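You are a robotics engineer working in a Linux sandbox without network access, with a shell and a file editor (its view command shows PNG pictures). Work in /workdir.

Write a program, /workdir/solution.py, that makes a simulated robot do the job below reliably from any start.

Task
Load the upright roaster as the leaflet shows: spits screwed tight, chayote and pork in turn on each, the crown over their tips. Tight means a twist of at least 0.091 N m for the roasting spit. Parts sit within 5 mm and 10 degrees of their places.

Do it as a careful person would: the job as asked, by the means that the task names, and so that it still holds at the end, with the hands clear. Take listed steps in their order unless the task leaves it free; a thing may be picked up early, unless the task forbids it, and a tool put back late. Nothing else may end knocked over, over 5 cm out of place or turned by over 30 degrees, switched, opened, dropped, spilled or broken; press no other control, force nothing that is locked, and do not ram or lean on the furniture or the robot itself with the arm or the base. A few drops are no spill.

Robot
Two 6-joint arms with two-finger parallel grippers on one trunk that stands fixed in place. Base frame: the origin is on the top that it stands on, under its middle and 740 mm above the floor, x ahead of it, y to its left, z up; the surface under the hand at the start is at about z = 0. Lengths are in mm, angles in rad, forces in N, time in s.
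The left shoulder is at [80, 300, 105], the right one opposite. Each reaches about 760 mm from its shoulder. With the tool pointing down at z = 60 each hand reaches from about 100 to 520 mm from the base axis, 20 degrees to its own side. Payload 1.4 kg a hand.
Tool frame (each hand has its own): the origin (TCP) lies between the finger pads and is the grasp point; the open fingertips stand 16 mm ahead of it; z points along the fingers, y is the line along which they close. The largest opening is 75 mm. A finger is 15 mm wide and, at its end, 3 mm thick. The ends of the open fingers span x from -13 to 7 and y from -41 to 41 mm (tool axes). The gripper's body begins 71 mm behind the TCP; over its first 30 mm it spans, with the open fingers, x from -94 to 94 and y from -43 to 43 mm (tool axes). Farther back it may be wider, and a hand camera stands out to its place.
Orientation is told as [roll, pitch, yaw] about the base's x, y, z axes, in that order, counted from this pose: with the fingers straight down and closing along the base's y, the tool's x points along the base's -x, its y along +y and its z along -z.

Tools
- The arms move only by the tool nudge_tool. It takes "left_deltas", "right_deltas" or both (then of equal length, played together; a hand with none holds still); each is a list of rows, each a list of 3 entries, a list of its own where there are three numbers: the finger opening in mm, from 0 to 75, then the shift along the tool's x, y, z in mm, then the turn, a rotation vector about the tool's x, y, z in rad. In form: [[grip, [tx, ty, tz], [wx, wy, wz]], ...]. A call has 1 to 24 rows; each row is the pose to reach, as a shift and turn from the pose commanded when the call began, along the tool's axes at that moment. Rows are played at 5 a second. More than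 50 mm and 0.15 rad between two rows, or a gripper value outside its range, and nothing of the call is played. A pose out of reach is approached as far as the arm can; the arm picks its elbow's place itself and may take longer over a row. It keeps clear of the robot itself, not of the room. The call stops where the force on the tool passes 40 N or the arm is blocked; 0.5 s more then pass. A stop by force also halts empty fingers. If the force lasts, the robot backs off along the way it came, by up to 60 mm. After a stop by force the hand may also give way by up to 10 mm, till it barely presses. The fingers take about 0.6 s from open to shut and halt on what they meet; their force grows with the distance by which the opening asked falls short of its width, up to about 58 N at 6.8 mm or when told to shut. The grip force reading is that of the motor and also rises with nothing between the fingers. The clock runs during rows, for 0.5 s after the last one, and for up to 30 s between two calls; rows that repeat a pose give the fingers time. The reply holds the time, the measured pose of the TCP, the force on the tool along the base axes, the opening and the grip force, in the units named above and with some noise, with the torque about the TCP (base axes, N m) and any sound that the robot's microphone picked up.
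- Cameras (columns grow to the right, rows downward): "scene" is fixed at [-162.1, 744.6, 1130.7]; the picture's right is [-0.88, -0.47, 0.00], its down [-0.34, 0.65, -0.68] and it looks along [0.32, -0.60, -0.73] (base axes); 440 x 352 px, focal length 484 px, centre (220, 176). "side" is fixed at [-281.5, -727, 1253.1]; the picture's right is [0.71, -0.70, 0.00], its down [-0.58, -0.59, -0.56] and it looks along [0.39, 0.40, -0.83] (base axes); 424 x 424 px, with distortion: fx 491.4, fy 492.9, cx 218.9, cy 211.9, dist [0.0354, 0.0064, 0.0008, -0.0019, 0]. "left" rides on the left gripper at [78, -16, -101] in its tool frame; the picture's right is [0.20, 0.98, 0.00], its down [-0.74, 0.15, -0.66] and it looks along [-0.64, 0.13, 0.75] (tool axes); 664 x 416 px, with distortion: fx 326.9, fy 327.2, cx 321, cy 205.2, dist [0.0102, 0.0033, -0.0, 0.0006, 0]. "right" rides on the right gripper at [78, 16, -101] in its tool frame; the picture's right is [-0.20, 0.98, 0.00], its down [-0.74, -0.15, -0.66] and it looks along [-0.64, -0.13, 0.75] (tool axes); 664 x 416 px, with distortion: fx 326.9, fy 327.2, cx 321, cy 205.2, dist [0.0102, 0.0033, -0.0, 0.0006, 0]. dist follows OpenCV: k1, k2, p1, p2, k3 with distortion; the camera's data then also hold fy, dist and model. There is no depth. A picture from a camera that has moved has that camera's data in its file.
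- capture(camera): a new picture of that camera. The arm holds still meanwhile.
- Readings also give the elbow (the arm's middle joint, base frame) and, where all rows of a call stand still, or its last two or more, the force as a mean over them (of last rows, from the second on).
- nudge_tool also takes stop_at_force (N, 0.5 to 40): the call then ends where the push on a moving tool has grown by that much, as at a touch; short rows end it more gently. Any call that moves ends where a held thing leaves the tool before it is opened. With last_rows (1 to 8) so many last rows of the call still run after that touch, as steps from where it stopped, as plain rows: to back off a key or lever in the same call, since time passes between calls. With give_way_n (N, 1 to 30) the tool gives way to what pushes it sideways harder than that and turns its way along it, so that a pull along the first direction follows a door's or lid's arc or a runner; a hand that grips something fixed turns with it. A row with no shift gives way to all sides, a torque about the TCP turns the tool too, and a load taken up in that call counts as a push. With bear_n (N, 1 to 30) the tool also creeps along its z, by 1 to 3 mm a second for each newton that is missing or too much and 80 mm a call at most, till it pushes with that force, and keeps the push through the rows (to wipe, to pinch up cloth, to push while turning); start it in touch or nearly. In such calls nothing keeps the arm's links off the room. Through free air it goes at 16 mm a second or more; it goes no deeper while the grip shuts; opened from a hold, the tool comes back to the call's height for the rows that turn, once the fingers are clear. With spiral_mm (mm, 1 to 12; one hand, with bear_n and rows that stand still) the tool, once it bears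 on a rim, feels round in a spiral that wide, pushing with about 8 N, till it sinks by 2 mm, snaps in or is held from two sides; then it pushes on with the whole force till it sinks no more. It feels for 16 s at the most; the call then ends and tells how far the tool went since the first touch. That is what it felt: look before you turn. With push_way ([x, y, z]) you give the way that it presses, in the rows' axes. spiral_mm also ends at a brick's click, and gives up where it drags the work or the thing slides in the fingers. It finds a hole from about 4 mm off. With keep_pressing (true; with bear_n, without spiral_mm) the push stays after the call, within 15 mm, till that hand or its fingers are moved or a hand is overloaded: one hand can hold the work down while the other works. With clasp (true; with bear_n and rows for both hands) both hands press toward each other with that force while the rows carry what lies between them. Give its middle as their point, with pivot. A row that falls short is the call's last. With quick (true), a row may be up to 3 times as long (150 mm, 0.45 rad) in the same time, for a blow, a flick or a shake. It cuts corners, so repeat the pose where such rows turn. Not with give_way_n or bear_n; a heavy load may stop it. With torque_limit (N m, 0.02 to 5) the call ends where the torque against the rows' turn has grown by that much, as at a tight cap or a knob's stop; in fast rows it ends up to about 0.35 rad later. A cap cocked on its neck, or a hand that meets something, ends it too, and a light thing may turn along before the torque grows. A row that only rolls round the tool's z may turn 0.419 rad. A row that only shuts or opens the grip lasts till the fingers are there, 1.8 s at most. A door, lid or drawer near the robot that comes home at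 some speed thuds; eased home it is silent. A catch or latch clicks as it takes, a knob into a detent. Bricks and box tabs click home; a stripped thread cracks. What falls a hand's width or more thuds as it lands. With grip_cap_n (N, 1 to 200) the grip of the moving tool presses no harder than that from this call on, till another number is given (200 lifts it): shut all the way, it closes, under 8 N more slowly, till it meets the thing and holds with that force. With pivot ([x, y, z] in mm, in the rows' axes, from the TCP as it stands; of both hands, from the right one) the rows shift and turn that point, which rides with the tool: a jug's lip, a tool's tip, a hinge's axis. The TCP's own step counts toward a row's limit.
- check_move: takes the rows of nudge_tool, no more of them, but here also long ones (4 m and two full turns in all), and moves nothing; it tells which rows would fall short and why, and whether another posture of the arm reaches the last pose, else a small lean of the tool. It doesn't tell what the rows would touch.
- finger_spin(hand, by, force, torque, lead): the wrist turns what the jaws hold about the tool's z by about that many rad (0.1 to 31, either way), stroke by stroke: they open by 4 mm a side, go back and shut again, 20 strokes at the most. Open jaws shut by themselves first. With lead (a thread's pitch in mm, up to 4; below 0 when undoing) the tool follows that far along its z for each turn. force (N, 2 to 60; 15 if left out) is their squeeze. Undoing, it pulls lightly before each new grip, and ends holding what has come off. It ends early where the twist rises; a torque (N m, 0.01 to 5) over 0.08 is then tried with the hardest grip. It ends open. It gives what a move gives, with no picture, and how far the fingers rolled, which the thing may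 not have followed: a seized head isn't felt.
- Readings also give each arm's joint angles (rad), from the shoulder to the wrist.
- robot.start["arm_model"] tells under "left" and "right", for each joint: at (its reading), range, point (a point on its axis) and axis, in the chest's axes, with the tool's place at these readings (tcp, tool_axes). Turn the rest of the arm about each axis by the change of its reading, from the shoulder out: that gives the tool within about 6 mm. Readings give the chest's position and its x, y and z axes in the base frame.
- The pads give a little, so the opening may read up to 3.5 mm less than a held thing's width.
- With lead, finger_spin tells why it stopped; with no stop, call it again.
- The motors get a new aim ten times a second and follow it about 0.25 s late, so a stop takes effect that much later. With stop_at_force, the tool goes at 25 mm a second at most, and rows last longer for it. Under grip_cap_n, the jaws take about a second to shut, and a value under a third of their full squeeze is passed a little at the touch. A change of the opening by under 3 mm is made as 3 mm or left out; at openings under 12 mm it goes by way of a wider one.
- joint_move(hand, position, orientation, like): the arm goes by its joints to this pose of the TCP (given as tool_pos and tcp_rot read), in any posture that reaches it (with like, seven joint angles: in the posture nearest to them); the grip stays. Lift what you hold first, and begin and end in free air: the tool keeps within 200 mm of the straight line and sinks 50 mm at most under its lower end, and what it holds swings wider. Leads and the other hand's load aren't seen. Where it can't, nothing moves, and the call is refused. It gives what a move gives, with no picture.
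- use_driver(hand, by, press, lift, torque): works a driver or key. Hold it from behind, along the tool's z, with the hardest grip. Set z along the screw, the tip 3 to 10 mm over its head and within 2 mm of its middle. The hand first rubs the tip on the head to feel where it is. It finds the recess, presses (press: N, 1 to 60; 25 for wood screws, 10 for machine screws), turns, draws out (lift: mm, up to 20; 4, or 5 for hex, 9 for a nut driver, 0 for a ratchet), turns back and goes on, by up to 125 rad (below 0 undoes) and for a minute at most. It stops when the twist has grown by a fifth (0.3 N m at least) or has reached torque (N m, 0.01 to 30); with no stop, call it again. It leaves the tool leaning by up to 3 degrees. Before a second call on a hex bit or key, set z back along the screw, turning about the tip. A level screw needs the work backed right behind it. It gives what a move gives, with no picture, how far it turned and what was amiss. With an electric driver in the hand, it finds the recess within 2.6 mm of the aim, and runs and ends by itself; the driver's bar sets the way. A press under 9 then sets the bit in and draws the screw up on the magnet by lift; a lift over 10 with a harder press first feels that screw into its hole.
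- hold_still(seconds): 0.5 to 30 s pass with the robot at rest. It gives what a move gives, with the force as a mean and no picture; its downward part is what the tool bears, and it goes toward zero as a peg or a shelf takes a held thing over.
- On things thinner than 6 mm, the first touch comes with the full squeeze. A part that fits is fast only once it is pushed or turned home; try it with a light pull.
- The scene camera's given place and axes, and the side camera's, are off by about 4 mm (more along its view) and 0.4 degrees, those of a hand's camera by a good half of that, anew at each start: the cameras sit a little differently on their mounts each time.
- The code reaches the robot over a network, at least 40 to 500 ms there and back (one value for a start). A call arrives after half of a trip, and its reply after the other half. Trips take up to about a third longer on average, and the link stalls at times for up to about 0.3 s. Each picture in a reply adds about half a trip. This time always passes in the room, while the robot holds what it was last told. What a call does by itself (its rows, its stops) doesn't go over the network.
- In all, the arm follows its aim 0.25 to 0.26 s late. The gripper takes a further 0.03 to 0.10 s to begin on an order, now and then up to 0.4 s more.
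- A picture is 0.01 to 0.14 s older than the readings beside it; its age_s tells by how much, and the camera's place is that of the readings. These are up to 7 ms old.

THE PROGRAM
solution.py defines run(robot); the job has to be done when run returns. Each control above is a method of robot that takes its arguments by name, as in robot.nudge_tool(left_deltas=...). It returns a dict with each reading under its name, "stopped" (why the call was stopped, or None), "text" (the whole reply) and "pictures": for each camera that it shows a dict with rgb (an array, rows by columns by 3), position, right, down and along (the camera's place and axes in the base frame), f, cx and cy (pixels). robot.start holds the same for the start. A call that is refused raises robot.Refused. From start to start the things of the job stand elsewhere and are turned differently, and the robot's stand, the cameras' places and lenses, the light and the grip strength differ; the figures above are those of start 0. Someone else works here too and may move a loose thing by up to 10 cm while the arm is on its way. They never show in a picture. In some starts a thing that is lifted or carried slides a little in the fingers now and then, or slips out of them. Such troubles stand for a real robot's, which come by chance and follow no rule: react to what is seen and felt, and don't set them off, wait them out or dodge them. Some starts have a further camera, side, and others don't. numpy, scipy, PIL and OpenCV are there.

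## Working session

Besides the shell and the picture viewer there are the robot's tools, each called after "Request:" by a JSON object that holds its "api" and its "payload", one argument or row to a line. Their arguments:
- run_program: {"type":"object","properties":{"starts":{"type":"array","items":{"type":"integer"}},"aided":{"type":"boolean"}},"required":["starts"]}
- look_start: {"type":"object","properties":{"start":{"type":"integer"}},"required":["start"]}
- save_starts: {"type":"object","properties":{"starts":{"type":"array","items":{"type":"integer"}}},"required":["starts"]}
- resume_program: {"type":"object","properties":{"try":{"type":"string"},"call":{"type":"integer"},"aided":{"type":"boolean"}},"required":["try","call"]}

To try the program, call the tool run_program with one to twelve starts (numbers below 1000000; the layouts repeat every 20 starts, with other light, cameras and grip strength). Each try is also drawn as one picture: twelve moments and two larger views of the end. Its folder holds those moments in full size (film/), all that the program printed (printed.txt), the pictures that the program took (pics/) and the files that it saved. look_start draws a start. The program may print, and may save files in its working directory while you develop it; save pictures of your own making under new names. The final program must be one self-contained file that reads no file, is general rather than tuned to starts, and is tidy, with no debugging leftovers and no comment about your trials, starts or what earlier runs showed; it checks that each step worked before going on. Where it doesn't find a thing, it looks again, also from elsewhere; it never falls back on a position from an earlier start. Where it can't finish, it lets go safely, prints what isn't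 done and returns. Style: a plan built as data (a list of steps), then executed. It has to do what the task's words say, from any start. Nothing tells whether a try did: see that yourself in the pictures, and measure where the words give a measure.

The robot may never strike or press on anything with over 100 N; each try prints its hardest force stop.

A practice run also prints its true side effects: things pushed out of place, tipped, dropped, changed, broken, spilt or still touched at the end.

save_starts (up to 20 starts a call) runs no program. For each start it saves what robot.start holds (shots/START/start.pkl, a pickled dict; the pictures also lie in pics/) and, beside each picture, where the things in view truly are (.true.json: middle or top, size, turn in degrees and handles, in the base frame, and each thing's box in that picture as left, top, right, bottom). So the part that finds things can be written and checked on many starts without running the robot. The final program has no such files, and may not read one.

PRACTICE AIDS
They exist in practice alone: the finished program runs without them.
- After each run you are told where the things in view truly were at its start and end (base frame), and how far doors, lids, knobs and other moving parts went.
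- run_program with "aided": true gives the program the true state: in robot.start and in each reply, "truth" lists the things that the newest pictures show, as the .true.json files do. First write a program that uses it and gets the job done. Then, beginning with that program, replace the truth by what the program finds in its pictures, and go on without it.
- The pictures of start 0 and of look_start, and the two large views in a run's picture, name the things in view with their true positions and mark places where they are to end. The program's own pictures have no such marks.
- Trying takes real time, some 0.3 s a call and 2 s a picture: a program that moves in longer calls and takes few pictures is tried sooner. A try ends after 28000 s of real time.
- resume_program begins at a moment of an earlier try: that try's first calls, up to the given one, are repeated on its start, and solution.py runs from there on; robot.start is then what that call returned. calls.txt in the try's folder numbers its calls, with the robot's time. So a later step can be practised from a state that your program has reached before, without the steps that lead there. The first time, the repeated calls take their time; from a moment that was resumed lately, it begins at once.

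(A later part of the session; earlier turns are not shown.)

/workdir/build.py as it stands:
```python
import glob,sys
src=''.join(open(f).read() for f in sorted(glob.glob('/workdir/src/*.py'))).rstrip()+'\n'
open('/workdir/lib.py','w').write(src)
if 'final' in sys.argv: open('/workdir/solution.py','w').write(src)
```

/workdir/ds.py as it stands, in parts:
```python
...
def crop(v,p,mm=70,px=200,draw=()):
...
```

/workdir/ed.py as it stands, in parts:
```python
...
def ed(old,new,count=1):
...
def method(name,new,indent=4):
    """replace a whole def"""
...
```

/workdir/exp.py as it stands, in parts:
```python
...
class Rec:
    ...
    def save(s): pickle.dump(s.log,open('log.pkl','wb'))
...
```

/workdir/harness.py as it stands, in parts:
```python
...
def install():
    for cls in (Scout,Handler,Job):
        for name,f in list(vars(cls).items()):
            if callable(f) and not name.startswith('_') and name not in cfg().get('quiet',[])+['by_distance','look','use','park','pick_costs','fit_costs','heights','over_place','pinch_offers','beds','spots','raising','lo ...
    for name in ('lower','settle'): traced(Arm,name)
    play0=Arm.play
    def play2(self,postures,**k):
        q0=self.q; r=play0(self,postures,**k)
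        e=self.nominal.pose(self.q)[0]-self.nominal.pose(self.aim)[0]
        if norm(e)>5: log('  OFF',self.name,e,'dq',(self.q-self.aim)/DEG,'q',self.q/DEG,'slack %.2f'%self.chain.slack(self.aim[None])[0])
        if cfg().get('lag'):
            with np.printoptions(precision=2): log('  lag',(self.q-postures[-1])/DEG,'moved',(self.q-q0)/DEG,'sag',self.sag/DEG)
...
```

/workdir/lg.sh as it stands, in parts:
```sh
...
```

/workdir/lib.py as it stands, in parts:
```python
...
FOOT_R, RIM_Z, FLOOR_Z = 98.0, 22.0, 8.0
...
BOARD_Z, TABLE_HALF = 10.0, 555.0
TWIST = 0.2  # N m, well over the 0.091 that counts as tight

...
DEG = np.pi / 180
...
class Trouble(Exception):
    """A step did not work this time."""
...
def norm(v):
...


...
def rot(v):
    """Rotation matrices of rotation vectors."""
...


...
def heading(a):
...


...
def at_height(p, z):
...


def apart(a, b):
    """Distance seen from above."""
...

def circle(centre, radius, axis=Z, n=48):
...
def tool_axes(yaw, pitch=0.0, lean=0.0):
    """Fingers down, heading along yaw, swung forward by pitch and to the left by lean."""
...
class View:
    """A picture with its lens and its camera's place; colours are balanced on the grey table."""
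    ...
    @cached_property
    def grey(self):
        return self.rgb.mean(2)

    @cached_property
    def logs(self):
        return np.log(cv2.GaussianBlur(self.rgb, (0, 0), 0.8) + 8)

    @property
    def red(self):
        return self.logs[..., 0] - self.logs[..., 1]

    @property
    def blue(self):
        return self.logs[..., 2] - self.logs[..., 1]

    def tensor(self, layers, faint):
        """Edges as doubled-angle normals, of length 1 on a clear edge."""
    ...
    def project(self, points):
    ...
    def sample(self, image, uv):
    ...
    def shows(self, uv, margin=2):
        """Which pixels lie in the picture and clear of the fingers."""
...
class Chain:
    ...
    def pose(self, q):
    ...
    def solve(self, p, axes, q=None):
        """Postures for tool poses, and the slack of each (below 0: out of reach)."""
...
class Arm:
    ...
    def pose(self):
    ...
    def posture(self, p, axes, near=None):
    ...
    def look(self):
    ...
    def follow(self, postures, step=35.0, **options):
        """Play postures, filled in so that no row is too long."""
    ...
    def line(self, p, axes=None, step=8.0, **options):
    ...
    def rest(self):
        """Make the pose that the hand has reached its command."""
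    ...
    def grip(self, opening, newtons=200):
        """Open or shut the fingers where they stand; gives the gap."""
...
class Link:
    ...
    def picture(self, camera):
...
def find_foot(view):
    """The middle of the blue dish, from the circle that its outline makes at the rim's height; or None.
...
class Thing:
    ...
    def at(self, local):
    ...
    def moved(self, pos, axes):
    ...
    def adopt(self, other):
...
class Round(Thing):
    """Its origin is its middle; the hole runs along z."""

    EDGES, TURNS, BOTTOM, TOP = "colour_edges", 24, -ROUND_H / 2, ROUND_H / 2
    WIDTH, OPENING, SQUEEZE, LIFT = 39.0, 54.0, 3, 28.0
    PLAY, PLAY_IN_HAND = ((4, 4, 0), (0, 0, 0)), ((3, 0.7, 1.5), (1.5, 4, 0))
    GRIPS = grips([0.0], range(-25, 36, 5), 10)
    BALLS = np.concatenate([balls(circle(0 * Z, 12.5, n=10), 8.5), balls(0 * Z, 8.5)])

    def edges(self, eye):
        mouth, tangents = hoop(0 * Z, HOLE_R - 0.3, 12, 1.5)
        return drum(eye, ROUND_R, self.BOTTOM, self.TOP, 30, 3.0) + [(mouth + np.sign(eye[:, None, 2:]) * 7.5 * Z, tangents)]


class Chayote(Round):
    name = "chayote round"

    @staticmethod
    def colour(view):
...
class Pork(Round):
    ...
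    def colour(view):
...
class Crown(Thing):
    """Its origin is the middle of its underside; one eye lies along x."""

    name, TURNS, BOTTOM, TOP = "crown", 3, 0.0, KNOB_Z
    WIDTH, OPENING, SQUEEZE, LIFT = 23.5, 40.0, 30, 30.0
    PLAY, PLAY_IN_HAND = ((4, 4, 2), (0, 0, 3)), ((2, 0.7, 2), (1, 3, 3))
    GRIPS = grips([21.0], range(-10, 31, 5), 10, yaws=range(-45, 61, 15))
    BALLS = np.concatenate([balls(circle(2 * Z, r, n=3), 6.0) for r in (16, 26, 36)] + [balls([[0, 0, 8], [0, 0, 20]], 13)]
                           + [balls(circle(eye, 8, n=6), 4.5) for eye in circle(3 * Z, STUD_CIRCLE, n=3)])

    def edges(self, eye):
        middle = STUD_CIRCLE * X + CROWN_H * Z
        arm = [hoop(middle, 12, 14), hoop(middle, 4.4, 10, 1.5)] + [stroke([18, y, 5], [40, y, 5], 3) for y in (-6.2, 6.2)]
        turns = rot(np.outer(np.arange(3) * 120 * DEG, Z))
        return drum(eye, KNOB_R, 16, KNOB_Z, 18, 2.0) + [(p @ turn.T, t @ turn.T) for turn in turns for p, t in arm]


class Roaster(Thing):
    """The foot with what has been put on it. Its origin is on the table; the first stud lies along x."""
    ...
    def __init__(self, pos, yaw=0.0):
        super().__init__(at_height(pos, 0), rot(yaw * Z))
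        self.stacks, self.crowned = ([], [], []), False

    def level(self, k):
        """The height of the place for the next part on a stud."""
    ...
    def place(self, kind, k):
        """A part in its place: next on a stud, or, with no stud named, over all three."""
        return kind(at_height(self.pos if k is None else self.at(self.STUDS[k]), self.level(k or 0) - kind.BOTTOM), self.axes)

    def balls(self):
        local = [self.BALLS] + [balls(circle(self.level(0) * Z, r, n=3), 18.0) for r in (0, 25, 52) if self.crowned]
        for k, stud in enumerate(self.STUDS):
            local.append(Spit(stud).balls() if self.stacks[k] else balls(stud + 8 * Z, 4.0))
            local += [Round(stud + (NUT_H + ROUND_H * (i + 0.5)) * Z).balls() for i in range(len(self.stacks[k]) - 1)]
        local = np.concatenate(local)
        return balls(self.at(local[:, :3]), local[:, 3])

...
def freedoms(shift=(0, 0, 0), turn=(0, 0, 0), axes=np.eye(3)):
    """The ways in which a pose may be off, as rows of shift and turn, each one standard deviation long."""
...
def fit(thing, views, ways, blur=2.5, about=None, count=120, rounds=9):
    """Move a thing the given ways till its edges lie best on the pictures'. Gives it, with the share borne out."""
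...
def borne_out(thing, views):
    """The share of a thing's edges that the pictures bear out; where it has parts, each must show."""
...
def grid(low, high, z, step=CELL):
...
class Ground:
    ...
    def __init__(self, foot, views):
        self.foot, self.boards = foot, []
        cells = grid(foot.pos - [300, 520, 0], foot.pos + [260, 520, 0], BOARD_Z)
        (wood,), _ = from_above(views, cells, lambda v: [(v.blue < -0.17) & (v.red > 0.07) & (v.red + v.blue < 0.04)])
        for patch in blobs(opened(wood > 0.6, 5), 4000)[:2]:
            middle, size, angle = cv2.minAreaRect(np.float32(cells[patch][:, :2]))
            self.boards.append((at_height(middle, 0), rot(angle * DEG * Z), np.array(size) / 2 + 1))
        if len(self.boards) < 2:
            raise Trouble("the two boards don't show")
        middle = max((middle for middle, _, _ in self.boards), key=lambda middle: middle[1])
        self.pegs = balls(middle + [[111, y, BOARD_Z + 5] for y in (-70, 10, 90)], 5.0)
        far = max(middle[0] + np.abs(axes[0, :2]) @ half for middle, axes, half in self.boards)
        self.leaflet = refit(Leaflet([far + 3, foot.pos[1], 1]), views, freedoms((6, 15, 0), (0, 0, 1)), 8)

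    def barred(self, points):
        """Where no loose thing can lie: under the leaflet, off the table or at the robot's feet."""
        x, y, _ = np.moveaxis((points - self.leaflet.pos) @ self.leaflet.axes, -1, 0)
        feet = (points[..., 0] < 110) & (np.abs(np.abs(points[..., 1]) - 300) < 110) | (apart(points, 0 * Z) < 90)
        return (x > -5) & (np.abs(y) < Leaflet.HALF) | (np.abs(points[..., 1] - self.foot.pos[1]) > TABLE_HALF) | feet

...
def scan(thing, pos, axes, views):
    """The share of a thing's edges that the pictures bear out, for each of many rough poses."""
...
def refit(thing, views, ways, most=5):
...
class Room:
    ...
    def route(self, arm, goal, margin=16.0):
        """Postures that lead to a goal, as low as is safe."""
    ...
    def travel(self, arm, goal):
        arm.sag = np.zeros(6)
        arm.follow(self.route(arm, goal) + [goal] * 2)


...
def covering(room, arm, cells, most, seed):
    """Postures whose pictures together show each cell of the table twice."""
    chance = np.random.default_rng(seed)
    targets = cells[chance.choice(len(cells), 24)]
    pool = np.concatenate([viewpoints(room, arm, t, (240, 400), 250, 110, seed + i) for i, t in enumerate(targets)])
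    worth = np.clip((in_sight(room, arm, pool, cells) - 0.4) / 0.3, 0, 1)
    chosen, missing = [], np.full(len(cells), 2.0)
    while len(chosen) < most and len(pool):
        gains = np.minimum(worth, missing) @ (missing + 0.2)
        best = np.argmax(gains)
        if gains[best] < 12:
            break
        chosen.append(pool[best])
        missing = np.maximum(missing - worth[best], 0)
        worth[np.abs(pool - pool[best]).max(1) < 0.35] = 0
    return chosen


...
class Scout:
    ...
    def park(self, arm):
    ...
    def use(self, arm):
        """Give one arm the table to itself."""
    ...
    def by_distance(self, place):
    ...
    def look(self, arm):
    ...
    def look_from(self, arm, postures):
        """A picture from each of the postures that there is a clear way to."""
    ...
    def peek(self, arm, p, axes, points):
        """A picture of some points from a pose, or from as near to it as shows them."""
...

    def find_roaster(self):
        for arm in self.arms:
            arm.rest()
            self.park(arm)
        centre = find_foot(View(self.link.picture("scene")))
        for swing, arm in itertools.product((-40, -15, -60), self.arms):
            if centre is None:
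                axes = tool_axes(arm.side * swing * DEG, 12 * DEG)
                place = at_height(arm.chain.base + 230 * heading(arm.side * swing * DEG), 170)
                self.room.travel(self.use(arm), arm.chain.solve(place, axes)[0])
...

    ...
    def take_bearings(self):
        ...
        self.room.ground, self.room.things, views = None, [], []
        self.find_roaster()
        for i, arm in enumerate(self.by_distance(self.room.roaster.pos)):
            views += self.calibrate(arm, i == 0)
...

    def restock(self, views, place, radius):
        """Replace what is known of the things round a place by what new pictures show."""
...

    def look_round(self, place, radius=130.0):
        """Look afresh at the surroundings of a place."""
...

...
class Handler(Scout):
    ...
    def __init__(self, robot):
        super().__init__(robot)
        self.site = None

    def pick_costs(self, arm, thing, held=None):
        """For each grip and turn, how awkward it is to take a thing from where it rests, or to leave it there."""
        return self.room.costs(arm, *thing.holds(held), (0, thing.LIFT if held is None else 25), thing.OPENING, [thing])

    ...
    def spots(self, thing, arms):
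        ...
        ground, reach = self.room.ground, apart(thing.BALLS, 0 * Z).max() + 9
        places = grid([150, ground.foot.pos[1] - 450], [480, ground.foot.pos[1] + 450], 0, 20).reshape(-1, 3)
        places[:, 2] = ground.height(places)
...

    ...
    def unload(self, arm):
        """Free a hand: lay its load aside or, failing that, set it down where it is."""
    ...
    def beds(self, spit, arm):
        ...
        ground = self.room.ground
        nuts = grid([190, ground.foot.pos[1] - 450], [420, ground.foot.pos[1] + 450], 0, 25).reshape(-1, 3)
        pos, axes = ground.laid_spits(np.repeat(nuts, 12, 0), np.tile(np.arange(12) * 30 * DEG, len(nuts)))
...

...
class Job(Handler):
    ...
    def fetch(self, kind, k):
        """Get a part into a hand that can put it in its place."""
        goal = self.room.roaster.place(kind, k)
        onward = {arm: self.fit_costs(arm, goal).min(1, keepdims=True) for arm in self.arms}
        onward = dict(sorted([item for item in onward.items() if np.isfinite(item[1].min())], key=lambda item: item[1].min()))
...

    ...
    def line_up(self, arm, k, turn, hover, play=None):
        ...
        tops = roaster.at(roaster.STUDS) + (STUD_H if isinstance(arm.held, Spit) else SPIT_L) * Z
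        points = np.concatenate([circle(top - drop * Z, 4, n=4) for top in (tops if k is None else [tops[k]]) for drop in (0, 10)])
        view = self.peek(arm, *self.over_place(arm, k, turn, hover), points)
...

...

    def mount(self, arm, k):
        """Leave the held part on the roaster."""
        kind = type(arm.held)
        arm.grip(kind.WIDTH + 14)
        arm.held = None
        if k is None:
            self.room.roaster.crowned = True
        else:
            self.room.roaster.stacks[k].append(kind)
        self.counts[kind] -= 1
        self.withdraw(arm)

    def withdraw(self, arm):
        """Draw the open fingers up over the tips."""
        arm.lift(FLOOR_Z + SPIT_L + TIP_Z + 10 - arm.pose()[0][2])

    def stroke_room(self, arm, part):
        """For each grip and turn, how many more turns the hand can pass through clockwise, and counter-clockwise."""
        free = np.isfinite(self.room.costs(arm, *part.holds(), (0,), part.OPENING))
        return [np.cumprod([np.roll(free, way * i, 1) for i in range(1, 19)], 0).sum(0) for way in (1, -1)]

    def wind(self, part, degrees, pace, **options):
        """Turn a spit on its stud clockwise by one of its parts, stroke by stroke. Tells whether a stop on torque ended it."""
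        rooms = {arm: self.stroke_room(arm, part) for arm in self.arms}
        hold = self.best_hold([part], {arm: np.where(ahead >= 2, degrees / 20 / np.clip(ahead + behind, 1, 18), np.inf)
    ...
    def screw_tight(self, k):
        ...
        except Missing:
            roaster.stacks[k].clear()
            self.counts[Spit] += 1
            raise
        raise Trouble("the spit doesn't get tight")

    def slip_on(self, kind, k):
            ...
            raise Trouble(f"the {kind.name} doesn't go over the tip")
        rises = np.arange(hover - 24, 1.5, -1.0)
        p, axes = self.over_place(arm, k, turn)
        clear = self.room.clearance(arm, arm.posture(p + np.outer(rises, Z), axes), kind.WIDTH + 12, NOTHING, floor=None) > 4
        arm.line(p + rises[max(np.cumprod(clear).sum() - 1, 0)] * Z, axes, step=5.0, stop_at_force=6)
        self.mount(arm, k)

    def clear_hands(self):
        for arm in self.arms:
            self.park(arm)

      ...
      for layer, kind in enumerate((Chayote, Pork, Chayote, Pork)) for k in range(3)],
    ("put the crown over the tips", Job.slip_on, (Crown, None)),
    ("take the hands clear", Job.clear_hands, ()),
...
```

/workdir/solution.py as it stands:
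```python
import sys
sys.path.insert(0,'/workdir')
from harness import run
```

Request:
{"api": "resume_program", "payload": {
  "try": "runs/042_start23",
  "call": 623,
  "aided": true
}}

```text
start 23: the program ran to its end; ended at 1711 s after 166 calls; force stops 0; side effects: none; picture: runs/043_start23/film.png
truly, at the start (base frame, mm): roaster foot middle [335.0, -100.0, 11.0], turned -91.0 degrees; chayote round middle [281.0, 340.0, 15.0], turned 161.0 degrees; pork round middle [236.0, -377.0, 19.0], turned 75.0 degrees; chayote round middle [174.0, 118.0, 9.0], turned 90.0 degrees; pork round middle [324.0, -310.0, 19.0], turned -90.0 degrees; chayote round middle [239.0, 171.0, 19.0], turned -77.0 degrees; pork round middle [248.0, -499.0, 19.0], turned 140.0 degrees; chayote round middle [260.0, 96.0, 19.0], turned 17.0 degrees; pork round middle [324.0, -390.0, 19.0], turned -90.0 degrees; chayote round middle [156.0, 202.0, 9.0], turned -59.0 degrees; pork round middle [172.0, -520.0, 9.0], turned 13.0 degrees; chayote round middle [322.0, 184.0, 19.0], turned 8.0 degrees; pork round middle [388.0, -469.0, 19.0], turned 28.0 degrees; roaster crown middle [438.0, -346.0, 25.0], turned -59.0 degrees; roasting spit middle [446.0, 181.0, 20.0], turned 83.0 degrees; roasting spit middle [357.0, 309.0, 20.0], turned 93.0 degrees
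truly, at the end (base frame, mm): roaster foot middle [337.0, -101.0, 11.0], turned -91.0 degrees; chayote round middle [311.0, -54.0, 39.0], turned 26.0 degrees; pork round middle [311.0, -146.0, 89.0], turned 136.0 degrees; chayote round middle [310.0, -145.0, 39.0], turned 105.0 degrees; pork round middle [389.0, -103.0, 89.0], turned -151.0 degrees; chayote round middle [312.0, -56.0, 72.0], turned -106.0 degrees; pork round middle [311.0, -146.0, 55.0], turned -147.0 degrees; chayote round middle [388.0, -102.0, 39.0], turned -14.0 degrees; pork round middle [312.0, -54.0, 55.0], turned 57.0 degrees; chayote round middle [387.0, -102.0, 72.0], turned -108.0 degrees; pork round middle [311.0, -56.0, 89.0], turned 179.0 degrees; chayote round middle [311.0, -145.0, 72.0], turned 21.0 degrees; pork round middle [388.0, -102.0, 55.0], turned 101.0 degrees; roaster crown middle [350.0, -102.0, 113.0], turned -91.0 degrees; roasting spit middle [311.0, -55.0, 64.0], turned -13.0 degrees; roasting spit middle [389.0, -102.0, 64.0], turned 115.0 degrees
end t=1711 cpu=9
```

```bash
cd /workdir; grep OFF runs/043_start23/log.txt | cut -c1-190 | head -30; W=140 ./lg.sh 043_start23 19 | grep -v "stock\|> grasp\|withdraw" | head -40
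```

```text
1486.8       OFF right [-1.9 -3.7 -3.4] dq [ 0.   0.9 -0.9  1.5 -0.4 -0.6] q [78.  55.8 44.9 66.7 88.9  4.8] slack 0.40
1518.6       OFF right [ 0.1 -4.8 -3.6] dq [-0.1  0.3  0.2  0.8  0.5  0.4] q [68.  53.4 47.4 66.6 86.3 -4.7] slack 0.39
1676.8 === step 19 put the crown over the tips call 771
1676.8 > slip_on Crown None
1676.8 > fetch Crown None
1676.8 < best_hold [right,crown@[425.8 -353.8 10.] tilt0 yaw30,[32,0]]
1676.8 > take_hold right crown@[425.8 -353.8 10.] tilt0 yaw30 [32,0]
1680.9 fit 773_033_crown crown@[428.2 -353.2 12.7] tilt0 yaw31 moved [2.4 0.6 2.7] turn [0. 0. 0.6] share 0.55 vs truth [-9.8 -7.2 2.7] tilt
1683.6 < settle [-0. -0.7 0.3]
1691.6 < fetch right
1691.6 > line_up right None 0 32.00
1695.9 fit 781_034_crown crown@[334.5 -119.8 128.6] tilt1 yaw-0 moved [-0.8 -0.2 -0.6] turn [-0.1 -0.3 -0.1] share 0.40 vs truth [-11.4 2.2 
1695.9 fit 781_035_roast roast@[339.5 -99.2 0.] tilt0 yaw-2 moved [0.5 -0.2 0.] turn [0. 0. -1.4] share 0.50 vs truth [2.5 1.8 0.] tilt0 yaw
1699.5 < settle [0.4 0.1 -1.2]
1702.4 fit 785_036_crown crown@[338.3 -99.3 105.9] tilt1 yaw-3 moved [0.6 0. 0.1] turn [-0.6 -1.7 -0.5] share 0.37 vs truth [-11. 1.8 -0.1] 
1704.1 > mount right None
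1706.9 === step 20 take the hands clear call 788
1706.9 > clear_hands
```

```bash
cd /workdir; python3 -c "
from PIL import Image
im=Image.open('runs/043_start23/film.png'); print(im.size); im.crop((0,600,640,1000)).save('v/a.png')"; grep -c . runs/043_start23/log.txt; grep "settle\b.*\[" runs/043_start23/log.txt | awk '{$1="";print}' | tr -d '\n' | sed 's/< settle//g; s/  */ /g'
```

```text
(1280, 1000)
457
 > settle [ 323.3 -389.2 56.2] arr [ 0. 0. 10.] 1.50 [-0.5 1. 0.4] cpu0.0 > settle [311.4 -52.9 147.8] arr [ 1.3 0. 13.4] [-0.6 0.2 -0.7] cpu0.0 > settle [ 246.9 -501. 56.3] arr [ 0. 0. 10.] 1.50 [-0.5 0.9 -0.8] cpu0.0 > settle [ 310.9 -144.9 145.3] arr [ 0.3 -0.3 10.9] [-0.2 -0.7 -0.2] cpu0.0 > settle [157.8 204.3 46.2] arr [ 0. 0. 10.] 1.50 [-1. -0.5 -0.6] cpu0.0 > settle [ 387.3 -101.4 144.6] arr [-1.6 -0.1 10.8] [-0.9 -0.5 0.4] cpu0.0 > settle [239.7 173.5 56.2] arr [ 0. 0. 10.] 1.50 [ 0. -1.3 -2.9] cpu0.0 > settle [312.5 -55. 147.1] arr [ 0. 0.1 13. ] [ 0.2 0.3 -1.7] cpu0.0 > settle [323.7 185.4 55.6] arr [ 0. 0. 10.] 1.50 [-1.2 -0.4 -2.6] cpu0.0 > settle [ 310.2 -146.7 144.2] arr [-1.4 -0.5 11.2] [-0.7 -0.3 -1.4] cpu0.0 > settle [ 325.9 -310.3 56.2] arr [ 0. 0. 10.] 1.50 [-0.1 0. -0. ] cpu0.0 > settle [ 390. -101.2 146.1] arr [ 1.8 -0.2 11.5] [-0. -0.1 -2. ] cpu0.0 > settle [ 168.7 -521.7 46.3] arr [ 0. 0. 10.] 1.50 [-0.6 0.3 -0.4] cpu0.0 > settle [311.9 -54.2 147.5] arr [ 0.8 -0.4 13. ] [ 0.9 -0. -0.5] cpu0.0 > settle [ 235.5 -378.3 56.3] arr [ 0. 0. 10.] 1.50 [-0.2 -0.7 0.2] cpu0.0 > settle [ 311. -144.1 146. ] arr [ 0.6 0. 11.6] [-0.3 -0.9 -0.1] cpu0.0 > settle [ 426. -354.6 73.4] arr [ 0. 0. 10.] 1.50 [-0. -0.7 0.3] cpu0.0 > settle [337.4 -99. 156.1] arr [ 5.5 -0.2 29.7] [ 0.4 0.1 -1.2] cpu0.0
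```

View /workdir/v/a.png

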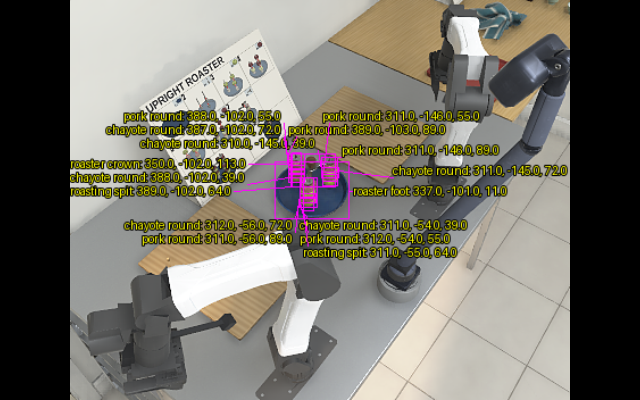

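```bash
cd /workdir && cat src/d_foot.py | sed -n 1,45p; grep -n "^def " src/d_foot.py src/f_cal.py
```

```text
# ---------------------------------------------------------------- the foot
BLUE = 0.22


def find_foot(view):
    """The middle of the blue dish, from the circle that its outline makes at the rim's height; or None.

    A circle that comes out too wide or too narrow tells how far off the camera's height is.
    """
    best, most = None, 0.3
    chance = np.random.default_rng(0)
    for patch in blobs(opened(view.blue - view.red > BLUE), 150)[:4]:
        uv = outline(patch)
        points = view.on_plane(uv[view.shows(uv, 3)], RIM_Z)[:, :2]
        if len(points) < 30:
            continue
        terms = np.column_stack([2 * points, np.ones(len(points))])
        for _ in range(80):
            near = chance.choice(len(points), 3, replace=False)
            for _ in range(2):
                *centre, rest = np.linalg.lstsq(terms[near], norm(points[near]) ** 2, rcond=None)[0]
                radius = np.sqrt(max(rest + norm(centre) ** 2, 0))
                near = np.abs(norm(points - centre) - radius) < 2.5 + 1 / view.scale(at_height(centre, 0))
            if not (0.8 < radius / FOOT_R < 1.25 and 120 < centre[0] < 560 and abs(centre[1]) < 600):
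                continue
            arc = len(np.unique(np.floor(bearing(points[near] - centre) / (5 * DEG)))) / 72
            inside = view.project(circle(at_height(centre, RIM_Z), 0.75 * radius))
            if arc > most and view.sample(np.float32(patch), inside[view.shows(inside)]).sum() > 12:
                best, most = view.pos + (at_height(centre, RIM_Z) - view.pos) * FOOT_R / radius - RIM_Z * Z, arc
    return best


def stud_pixels(view, origin):
    """Middles of the small patches that aren't blue on the dish's floor."""
    middle = origin + (FLOOR_Z + STUD_H / 2) * Z
    floor = np.zeros(view.grey.shape, np.uint8)
    cv2.fillConvexPoly(floor, np.int32(view.project(circle(middle, STUD_CIRCLE + 20))), 1)
    floor = (floor > 0) & (view.free > 0)
    if floor.sum() < 200:
        return np.zeros((0, 2))
    blueness = view.blue - view.red
    dull = floor & (blueness < 0.55 * np.percentile(blueness[floor], 20))
    inner = cv2.erode(np.uint8(floor), np.ones((3, 3)), borderValue=0) > 0
    whole = view.scale(middle) ** 2 * 6 * STUD_H
    found = np.reshape([centroid(p) for p in blobs(dull, 0.15 * whole) if p.sum() < 2.5 * whole and inner[p].all()], (-1, 2))
src/d_foot.py:5:def find_foot(view):
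src/d_foot.py:33:def stud_pixels(view, origin):
src/d_foot.py:49:def sight_foot(view, origin, yaw=None, bare=True, prior=(2.5 * DEG, 12.0)):
src/d_foot.py:91:def table_gain(view, centre):
src/d_foot.py:99:def fingertip_pixels(arm, views):
src/d_foot.py:116:def calibrate(arm, sightings, foot, first):
src/f_cal.py:2:def viewpoints(room, arm, target, distance, count=1500, lowest=100.0, seed=0):
src/f_cal.py:18:def in_sight(room, arm, q, points, margin=25):
src/f_cal.py:36:def tour(postures, first):
src/f_cal.py:44:def spread_out(postures, count):
src/f_cal.py:53:def covering(room, arm, cells, most, seed):
```

```bash
cd /workdir && cat > e8.py <<'E'
from ed import *
method('find_roaster','''
    def spot_foot(self):
        """The foot's middle, from the fixed camera or, where that doesn't show it, from a hand's."""
        for arm in self.arms:
            self.park(arm)
        centre = find_foot(View(self.link.picture("scene")))
        for swing, arm in itertools.product((-40, -15, -60), self.arms):
            if centre is None:
                axes = tool_axes(arm.side * swing * DEG, 12 * DEG)
                place = at_height(arm.chain.base + 230 * heading(arm.side * swing * DEG), 170)
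                self.room.travel(self.use(arm), arm.chain.solve(place, axes)[0])
                centre = find_foot(self.look(arm))
        if centre is None:
            raise Trouble("the roaster's foot is nowhere to be seen")
        return at_height(centre, 0)

    def follow_roaster(self):
        """Measure the roaster afresh, wherever it now stands."""
        roaster, centre = self.room.roaster, self.spot_foot()
        if apart(centre, roaster.pos) > 20:
            roaster.pos = centre
        views = self.look_over(roaster.pos, FOOT_R + 20)
        rough = refit(roaster, views, freedoms((8, 8, 0)))
        turns = rot(np.outer(np.arange(-60, 60, 3) * DEG, Z)) @ roaster.axes
        best = np.argmax(scan(rough, np.tile(rough.pos, (len(turns), 1)), turns, views))
        found = refit(rough.moved(rough.pos, turns[best]), views, freedoms((3, 3, 0), (0, 0, 3)))
        if found.share > max(borne_out(roaster, views), roaster.LEAST):
            roaster.adopt(found)
''')
ed('''        self.find_roaster()
''','''        for arm in self.arms:
            arm.rest()
        self.room.roaster = Roaster(self.spot_foot())
''')
method('look_round','''
    def look_over(self, place, radius):
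        """Pictures of the surroundings of a place."""
        cells = grid(place - radius, place + radius, BOARD_Z, 20).reshape(-1, 3)
        cells = cells[(apart(cells, place) < radius) & ~self.room.ground.barred(cells)]
        views = []
        for arm in self.by_distance(place):
            if len(views) < 3 and len(cells):
                views += self.look_from(self.use(arm), covering(self.room, arm, cells, 5, next(self.seed), 3))
        return views

    def look_round(self, place, radius=130.0):
        """Look afresh at the things round a place."""
        if views := self.look_over(place, radius):
            self.restock(views, place, radius)
''')
ed('''def covering(room, arm, cells, most, seed):
    """Postures whose pictures together show each cell of the table twice."""''','''def covering(room, arm, cells, most, seed, times=2.0):
    """Postures whose pictures together show each cell of the table several times."""''')
ed("np.full(len(cells), 2.0)","np.full(len(cells), float(times))")
ed("times=2.0):","times=2):")
ed('''        self.site = None
        self.look_round(at_height(site, 0))
''','''        self.site = None
        if apart(site, self.room.roaster.pos) < FOOT_R:
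            self.follow_roaster()
        self.look_round(at_height(site, 0))
''')
ed("self.foot, self.boards = foot, []","self.foot, self.middle, self.boards = foot, foot.pos[1], []")
ed("(np.abs(points[..., 1] - self.foot.pos[1]) > TABLE_HALF)","(np.abs(points[..., 1] - self.middle) > TABLE_HALF)")
ed("grid([150, ground.foot.pos[1] - 450], [480, ground.foot.pos[1] + 450], 0, 20)","grid([150, ground.middle - 450], [480, ground.middle + 450], 0, 20)")
ed("grid([190, ground.foot.pos[1] - 450], [420, ground.foot.pos[1] + 450], 0, 25)","grid([190, ground.middle - 450], [420, ground.middle + 450], 0, 25)")
ed('''        arm.sag = np.zeros(6)
        arm.follow(self.route(arm, goal) + [goal] * 2)
''','''        """Go to a posture. Where the robot's command has strayed from ours on the way, bring the two together."""
        arm.sag = np.zeros(6)
        arm.follow(self.route(arm, goal) + [goal] * 2)
        if norm(arm.pose()[0] - arm.chain.pose(goal)[0]) > 6:
            arm.rest()
            arm.follow([goal] * 2)
''')
ed('''        goal = self.room.roaster.place(kind, k)
        onward = {arm''','''        for arm in self.arms:
            if arm.held is not None:
                self.unload(arm)
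        goal = self.room.roaster.place(kind, k)
        onward = {arm''')
method('mount','''
    def mount(self, arm, k):
        """Leave the held part on the roaster."""
        kind = type(arm.held)
        arm.grip(kind.WIDTH + 14)
        arm.held = None
        self.room.roaster.stacks[k].append(kind)
        self.counts[kind] -= 1
        self.withdraw(arm)

    def write_off(self, k):
        """Take the last part on a stud for not being there."""
        self.counts[self.room.roaster.stacks[k].pop()] += 1

    def rests_in_place(self, arm, goal):
        """Whether some picture shows a part in its place."""
        p, axes = arm.pose()
        for back, rise in ((0, 0), (25, 15), (-15, 35)):
            view = self.peek(arm, p + back * axes[:, 0] * [1, 1, 0] + rise * Z, axes, circle(goal.at(goal.TOP * Z), 15, n=8))
            found = fit(goal, [view], freedoms(*goal.PLAY_IN_PLACE))
            if found.share > goal.LEAST and norm(found.pos - goal.pos) < 9 and found.has_its_colour(view):
                return True
        return False
''')
ed('''            roaster.stacks[k].clear()
            self.counts[Spit] += 1
''','''            self.write_off(k)
''')
ed('''        arm.line(p + rises[max(np.cumprod(clear).sum() - 1, 0)] * Z, axes, step=5.0, stop_at_force=6)
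        self.mount(arm, k)
''','''        arm.line(p + rises[max(np.cumprod(clear).sum() - 1, 0)] * Z, axes, step=5.0, stop_at_force=6)
        self.mount(arm, k)
        if not self.rests_in_place(arm, self.room.roaster.moved_place(goal)):
            self.write_off(k)
            raise Trouble(f"the {kind.name} isn't in its place")
'''.replace("self.room.roaster.moved_place(goal)","goal"))
ed('''        rises = np.arange(hover - 24, 1.5, -1.0)
''','''        goal, rises = self.room.roaster.place(kind, k), np.arange(hover - 24, 1.5, -1.0)
''')
# the crown is a fourth stack, in the middle
ed("self.stacks, self.crowned = ([], [], []), False","self.stacks = [], [], [], []")
ed('''        return kind(at_height(self.pos if k is None else self.at(self.STUDS[k]), self.level(k or 0) - kind.BOTTOM), self.axes)''',
'''        return kind(at_height(self.pos if k == MIDDLE else self.at(self.STUDS[k]), self.level(k % MIDDLE) - kind.BOTTOM), self.axes)''')
ed('''"""A part in its place: next on a stud, or, with no stud named, over all three."""''','''"""A part in its place: next on a stud or, in the middle, over all three."""''')
ed("for r in (0, 25, 52) if self.crowned]","for r in (0, 25, 52) if self.stacks[MIDDLE]]")
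ed("(tops if k is None else [tops[k]])","(tops if k == MIDDLE else [tops[k]])")
ed("(Crown, None)","(Crown, MIDDLE)")
ed('''TWIST = 0.2 ''','''MIDDLE = 3  # the crown's place, after those on the studs 0, 1 and 2
TWIST = 0.2 ''')
ed('''    PLAY, PLAY_IN_HAND = ((4, 4, 0), (0, 0, 0)), ((3, 0.7, 1.5), (1.5, 4, 0))
''','''    PLAY, PLAY_IN_HAND, PLAY_IN_PLACE = ((4, 4, 0), (0, 0, 0)), ((3, 0.7, 1.5), (1.5, 4, 0)), ((2, 2, 4), (0, 0, 0))
''')
ed('''    PLAY, PLAY_IN_HAND = ((4, 4, 2), (0, 0, 3)), ((2, 0.7, 2), (1, 3, 3))
''','''    PLAY, PLAY_IN_HAND, PLAY_IN_PLACE = ((4, 4, 2), (0, 0, 3)), ((2, 0.7, 2), (1, 3, 3)), ((2, 2, 3), (0, 0, 2))
''')
ed('''[(mouth + np.sign(eye[:, None, 2:]) * 7.5 * Z, tangents)]
''','''[(mouth + np.sign(eye[:, None, 2:]) * 7.5 * Z, tangents)]

    def has_its_colour(self, view):
        uv = view.project(self.at(circle(self.TOP * Z, 13)))
        return view.sample(np.float32(self.colour(view)), uv)[view.shows(uv)].sum() > 0.5 * max(view.shows(uv).sum(), 16)
''')
ed('''    @property
    def doubt(self):''','''    def has_its_colour(self, view):
        """Bare metal has none to go by."""
        return True

    @property
    def doubt(self):''')
E
python3 e8.py; python3 build.py; python3 -m pyflakes lib.py 2>&1 | head; sed -i "s/'pinch_offers'/'look_over','pinch_offers'/" harness.py; echo '{"tries":3,"stock":1}' > cfg.json
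```

```text
python3.13: No module named pyflakes
```

Request:
{"api": "run_program", "payload": {
  "starts": [40,41,42,44],
  "aided": true
}}

```text
start 40: the program ran to its end; ended at 1669 s after 804 calls; force stops 0; side effects: none; picture: runs/044_start40/film.png
truly, at the start (base frame, mm): roaster foot middle [337.0, -151.0, 11.0], turned -86.0 degrees; chayote round middle [229.0, 289.0, 16.0], turned 97.0 degrees; pork round middle [230.0, -384.0, 19.0], turned -176.0 degrees; chayote round middle [292.0, 259.0, 19.0], turned -178.0 degrees; pork round middle [348.0, -377.0, 19.0], turned -114.0 degrees; chayote round middle [185.0, 215.0, 15.0], turned 36.0 degrees; pork round middle [296.0, -528.0, 19.0], turned 178.0 degrees; chayote round middle [289.0, 1.0, 19.0], turned -79.0 degrees; pork round middle [324.0, -440.0, 19.0], turned -90.0 degrees; chayote round middle [214.0, -7.0, 16.0], turned -135.0 degrees; pork round middle [174.0, -543.0, 9.0], turned 22.0 degrees; chayote round middle [150.0, 80.0, 9.0], turned 163.0 degrees; pork round middle [355.0, -530.0, 19.0], turned 178.0 degrees; roaster crown middle [474.0, -480.0, 25.0], turned -126.0 degrees; roasting spit middle [357.0, 283.0, 14.0], turned -21.0 degrees; roasting spit middle [495.0, 244.0, 19.0], turned 88.0 degrees
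truly, at the end (base frame, mm): roaster foot middle [338.0, -152.0, 11.0], turned -86.0 degrees; chayote round middle [329.0, 118.0, 19.0], turned -105.0 degrees; pork round middle [230.0, -384.0, 19.0], turned -176.0 degrees; chayote round middle [292.0, 259.0, 19.0], turned -178.0 degrees; pork round middle [316.0, -201.0, 56.0], turned -139.0 degrees; chayote round middle [379.0, -54.0, 20.0], turned 157.0 degrees; pork round middle [307.0, -109.0, 56.0], turned -146.0 degrees; chayote round middle [315.0, -200.0, 39.0], turned -104.0 degrees; pork round middle [324.0, -440.0, 19.0], turned -90.0 degrees; chayote round middle [389.0, -149.0, 39.0], turned 163.0 degrees; pork round middle [174.0, -543.0, 9.0], turned 22.0 degrees; chayote round middle [308.0, -110.0, 39.0], turned 123.0 degrees; pork round middle [389.0, -150.0, 56.0], turned -131.0 degrees; roaster crown middle [474.0, -480.0, 25.0], turned -126.0 degrees; roasting spit middle [390.0, -148.0, 64.0], turned -136.0 degrees; roasting spit middle [308.0, -110.0, 64.0], turned 96.0 degrees
set spit 1 on its stud: the left hand doesn't reach there
set spit 2 on its stud: the spit is not where it was
set spit 2 on its stud: the left hand lost its hold
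set spit 3 on its stud: the fingers met something above the spit
put a chayote round on spit 1 (layer 3): the right hand lost its hold
put a chayote round on spit 1 (layer 3): the roaster is not where it was
put a chayote round on spit 1 (layer 3): the roaster is not where it was
FAILED at 13 put a chayote round on spit 1 (layer 3)
end t=1668 cpu=88

start 41: the program ran to its end; ended at 729 s after 381 calls; force stops 0; side effects: none; picture: runs/044_start41/film.png
truly, at the start (base frame, mm): roaster foot middle [349.0, 18.0, 11.0], turned -90.0 degrees; chayote round middle [244.0, 179.0, 19.0], turned -91.0 degrees; pork round middle [156.0, -415.0, 9.0], turned 172.0 degrees; chayote round middle [324.0, 380.0, 19.0], turned -90.0 degrees; pork round middle [424.0, -383.0, 19.0], turned -67.0 degrees; chayote round middle [176.0, 211.0, 9.0], turned -95.0 degrees; pork round middle [229.0, -174.0, 19.0], turned -92.0 degrees; chayote round middle [160.0, 401.0, 9.0], turned 60.0 degrees; pork round middle [329.0, -309.0, 19.0], turned 8.0 degrees; chayote round middle [275.0, 297.0, 19.0], turned -115.0 degrees; pork round middle [217.0, -361.0, 19.0], turned -7.0 degrees; chayote round middle [170.0, 300.0, 9.0], turned -70.0 degrees; pork round middle [324.0, -370.0, 19.0], turned -90.0 degrees; roaster crown middle [455.0, -240.0, 25.0], turned -96.0 degrees; roasting spit middle [457.0, 370.0, 20.0], turned 71.0 degrees; roasting spit middle [387.0, 405.0, 20.0], turned 49.0 degrees
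truly, at the end (base frame, mm): roaster foot middle [356.0, 18.0, 11.0], turned -94.0 degrees; chayote round middle [244.0, 179.0, 19.0], turned -91.0 degrees; pork round middle [156.0, -415.0, 9.0], turned 172.0 degrees; chayote round middle [324.0, 380.0, 19.0], turned -90.0 degrees; pork round middle [424.0, -383.0, 19.0], turned -67.0 degrees; chayote round middle [176.0, 211.0, 9.0], turned -95.0 degrees; pork round middle [229.0, -174.0, 19.0], turned -92.0 degrees; chayote round middle [160.0, 401.0, 9.0], turned 60.0 degrees; pork round middle [329.0, -309.0, 19.0], turned 8.0 degrees; chayote round middle [275.0, 297.0, 19.0], turned -115.0 degrees; pork round middle [217.0, -361.0, 19.0], turned -7.0 degrees; chayote round middle [170.0, 300.0, 9.0], turned -70.0 degrees; pork round middle [324.0, -370.0, 19.0], turned -90.0 degrees; roaster crown middle [455.0, -240.0, 25.0], turned -96.0 degrees; roasting spit middle [353.0, 63.0, 22.0], turned -133.0 degrees; roasting spit middle [407.0, 14.0, 64.0], turned -116.0 degrees
screw spit 1 tight: the spit is not where it was
set spit 2 on its stud: the left hand lost its hold
set spit 2 on its stud: the left hand doesn't reach there
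set spit 2 on its stud: the left hand doesn't reach there
FAILED at 3 set spit 2 on its stud
end t=729 cpu=63

start 42: the program ran to its end; ended at 2147 s after 944 calls; force stops 0; side effects: none; picture: runs/044_start42/film.png
truly, at the start (base frame, mm): roaster foot middle [387.0, 46.0, 11.0], turned -176.0 degrees; chayote round middle [238.0, 475.0, 19.0], turned -25.0 degrees; pork round middle [199.0, -327.0, 19.0], turned 166.0 degrees; chayote round middle [253.0, 351.0, 19.0], turned 149.0 degrees; pork round middle [324.0, -160.0, 19.0], turned -90.0 degrees; chayote round middle [165.0, 412.0, 9.0], turned 106.0 degrees; pork round middle [158.0, -207.0, 9.0], turned -154.0 degrees; chayote round middle [258.0, 273.0, 19.0], turned 103.0 degrees; pork round middle [393.0, -180.0, 19.0], turned -105.0 degrees; chayote round middle [180.0, 194.0, 9.0], turned 2.0 degrees; pork round middle [291.0, -361.0, 19.0], turned -172.0 degrees; chayote round middle [188.0, 258.0, 15.0], turned 63.0 degrees; pork round middle [355.0, -312.0, 19.0], turned 37.0 degrees; roaster crown middle [509.0, -249.0, 25.0], turned -135.0 degrees; roasting spit middle [340.0, 481.0, 15.0], turned 128.0 degrees; roasting spit middle [371.0, 336.0, 20.0], turned 81.0 degrees
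truly, at the end (base frame, mm): roaster foot middle [387.0, 46.0, 11.0], turned -175.0 degrees; chayote round middle [429.0, 76.0, 39.0], turned 176.0 degrees; pork round middle [199.0, -327.0, 19.0], turned 166.0 degrees; chayote round middle [391.0, -5.0, 73.0], turned -177.0 degrees; pork round middle [341.0, 69.0, 56.0], turned -71.0 degrees; chayote round middle [429.0, 76.0, 73.0], turned 141.0 degrees; pork round middle [429.0, 75.0, 56.0], turned -104.0 degrees; chayote round middle [340.0, 68.0, 39.0], turned 79.0 degrees; pork round middle [392.0, -6.0, 56.0], turned -145.0 degrees; chayote round middle [390.0, -7.0, 39.0], turned -37.0 degrees; pork round middle [291.0, -361.0, 19.0], turned -172.0 degrees; chayote round middle [133.0, 317.0, 9.0], turned 65.0 degrees; pork round middle [355.0, -312.0, 19.0], turned 37.0 degrees; roaster crown middle [509.0, -249.0, 25.0], turned -135.0 degrees; roasting spit middle [430.0, 75.0, 64.0], turned -28.0 degrees; roasting spit middle [340.0, 68.0, 64.0], turned 25.0 degrees
set spit 1 on its stud: the spit is not where it was
set spit 1 on its stud: the left hand doesn't reach there
set spit 2 on its stud: the spit is not where it was
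set spit 2 on its stud: the fingers get no light hold of the spit
set spit 3 on its stud: no spit is to be seen
put a chayote round on spit 3 (layer 3): the left hand was stopped: stopped in row 15 (left hand): the arm was blocked (arm near the robot's body); the commanded pose is now the measured one
put a chayote round on spit 3 (layer 3): no hand can fetch a chayote round
put a chayote round on spit 3 (layer 3): no hand can fetch a chayote round
FAILED at 15 put a chayote round on spit 3 (layer 3)
end t=2147 cpu=117

start 44: the program ran to its end; ended at 534 s after 257 calls; force stops 0; side effects: none; picture: runs/044_start44/film.png
truly, at the start (base frame, mm): roaster foot middle [344.0, 55.0, 11.0], turned -90.0 degrees; chayote round middle [244.0, 430.0, 19.0], turned -90.0 degrees; pork round middle [262.0, -122.0, 19.0], turned -23.0 degrees; chayote round middle [307.0, 433.0, 19.0], turned 28.0 degrees; pork round middle [324.0, -160.0, 19.0], turned -90.0 degrees; chayote round middle [167.0, 191.0, 9.0], turned -58.0 degrees; pork round middle [189.0, -156.0, 15.0], turned -58.0 degrees; chayote round middle [148.0, 299.0, 9.0], turned -25.0 degrees; pork round middle [324.0, -240.0, 19.0], turned -90.0 degrees; chayote round middle [176.0, 460.0, 9.0], turned -155.0 degrees; pork round middle [184.0, -256.0, 14.0], turned -8.0 degrees; chayote round middle [256.0, 235.0, 19.0], turned -130.0 degrees; pork round middle [390.0, -333.0, 19.0], turned -123.0 degrees; roaster crown middle [422.0, -167.0, 25.0], turned -96.0 degrees; roasting spit middle [533.0, 296.0, 17.0], turned -1.0 degrees; roasting spit middle [400.0, 367.0, 20.0], turned 2.0 degrees
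truly, at the end (base frame, mm): roaster foot middle [344.0, 55.0, 11.0], turned -90.0 degrees; chayote round middle [244.0, 430.0, 19.0], turned -90.0 degrees; pork round middle [262.0, -122.0, 19.0], turned -23.0 degrees; chayote round middle [307.0, 433.0, 19.0], turned 28.0 degrees; pork round middle [324.0, -160.0, 19.0], turned -90.0 degrees; chayote round middle [167.0, 191.0, 9.0], turned -58.0 degrees; pork round middle [189.0, -156.0, 15.0], turned -58.0 degrees; chayote round middle [148.0, 299.0, 9.0], turned -25.0 degrees; pork round middle [324.0, -240.0, 19.0], turned -90.0 degrees; chayote round middle [176.0, 460.0, 9.0], turned -155.0 degrees; pork round middle [184.0, -256.0, 14.0], turned -8.0 degrees; chayote round middle [256.0, 235.0, 19.0], turned -130.0 degrees; pork round middle [390.0, -333.0, 19.0], turned -123.0 degrees; roaster crown middle [422.0, -167.0, 25.0], turned -96.0 degrees; roasting spit middle [533.0, 296.0, 17.0], turned -1.0 degrees; roasting spit middle [396.0, 55.0, 64.0], turned 112.0 degrees
set spit 2 on its stud: the spit is not where it was
set spit 2 on its stud: the spit is not where it was
set spit 2 on its stud: the spit is not where it was
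FAILED at 3 set spit 2 on its stud
end t=534 cpu=45
```

```bash
cd /workdir; cat > tr.sh <<'E'
#!/bin/bash
# tr.sh run n [before]: log lines before the n-th trouble
f=$(ls -d /workdir/runs/$1* | tail -1)/log.txt
l=$(grep -n "> recover" $f | sed -n ${2}p | cut -d: -f1)
head -$l $f | grep -v "< sight_held\|> sight\|< peek\|> loose\|> best_\|> settle\|> lower\|stroke_room\|best_turn\|> let_go\|< loose\|> grasp\|< fetch TR\|< set_spit TR\|< slip_on TR\|< stand_up TR\|< screw_tight TR\|> recover" | tail -${3:-10} | sed 's/; the commanded.*//; s/stopped in row/STOP/; s/the force on the tool changed by as much as was asked/touch/; s/{.grip_cap_n.: 200}//; s/nudge //; s/stop_at_force/s/; s/  */ /g; s/ cpu[0-9.]*//; s/fits\///; s/\[ /[/g; s/ \]/]/g; s/ Tz [-0-9.]*//' | cut -c1-${W:-150}
E
chmod +x tr.sh; for i in 1 2; do ./tr.sh 044_start44 $i 6; echo; done; grep "stock spit" runs/044_start44/log.txt | cut -c1-130; python3 - <<'E'
import re,subprocess
l=[x for x in open('/workdir/runs/044_start44/log.txt') if 'fit fits' in x][-3:]
print([x.split()[2] for x in l])
E
```

```text
 459.2 > peek left [464.1 204.4 65.1] arr arr
 465.1 #220 l 24 p [443.6 175.9 110.1] F [-4.6 1.7 -2.3] gap 74.9 0.0 
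 466.9 #221 l 6 p [448.5 179.5 67.7] F [-0.5 0.3 0.6] gap 74.9 0.0 
 466.9 fit 222_015_spit spit@[374.4 185.1 14.] tilt90 yaw13 moved [3.7 3.1 0.] turn [0. 0. -0.9] share 0.05 vs truth [5. 2.3 0.1] tilt90 yaw72
 466.9 < sight TROUBLE the spit is not where it was
 466.9 < reach_rod TROUBLE the spit is not where it was

 482.8 > reach_rod left spit@[371.8 182.3 13.7] tilt90 yaw13 38
 482.8 > peek left [465.2 204.7 64.2] arr arr
 492.5 #233 l 22 p [450.6 181.4 63.7] F [-4.8 1.2 -0.7] gap 74.9 0.0 
 492.5 fit 234_016_spit spit@[380.2 185.9 13.7] tilt90 yaw13 moved [8.5 3.6 0.] turn [-0. -0. -0.2] share 0.24 vs truth [10.8 3.7 -0.6] tilt90 yaw72
 492.5 < sight TROUBLE the spit is not where it was
 492.5 < reach_rod TROUBLE the spit is not where it was

 153.7   stock spit@[350.1 345.5  26.5] tilt96 yaw23 share 0.44 vs truth [1.4 0.2 0.5] tilt97 yaw2
 153.7   stock spit@[370.7 182.   14. ] tilt90 yaw14 share 0.38 
 153.7   stock spit@[496.2 334.6  28.5] tilt101 yaw-43 share 0.29 vs truth [3.1 0.9 0.6] tilt101 yaw-1
 482.8    stock spit@[371.8 182.3  13.7] tilt90 yaw13 share 0.40 vs truth [ 2.2  0.4 -0.6] tilt90 yaw72
 509.8    stock spit@[372.5 183.   10.6] tilt90 yaw13 share 0.46 vs truth [ 3.   0.9 -3.5] tilt90 yaw72
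 533.7    stock spit@[369.  188.7  11.5] tilt90 yaw13 share 0.32 vs truth [-0.4  6.1 -2.7] tilt90 yaw72
['fits/222_015_spit', 'fits/234_016_spit', 'fits/247_017_spit']
```

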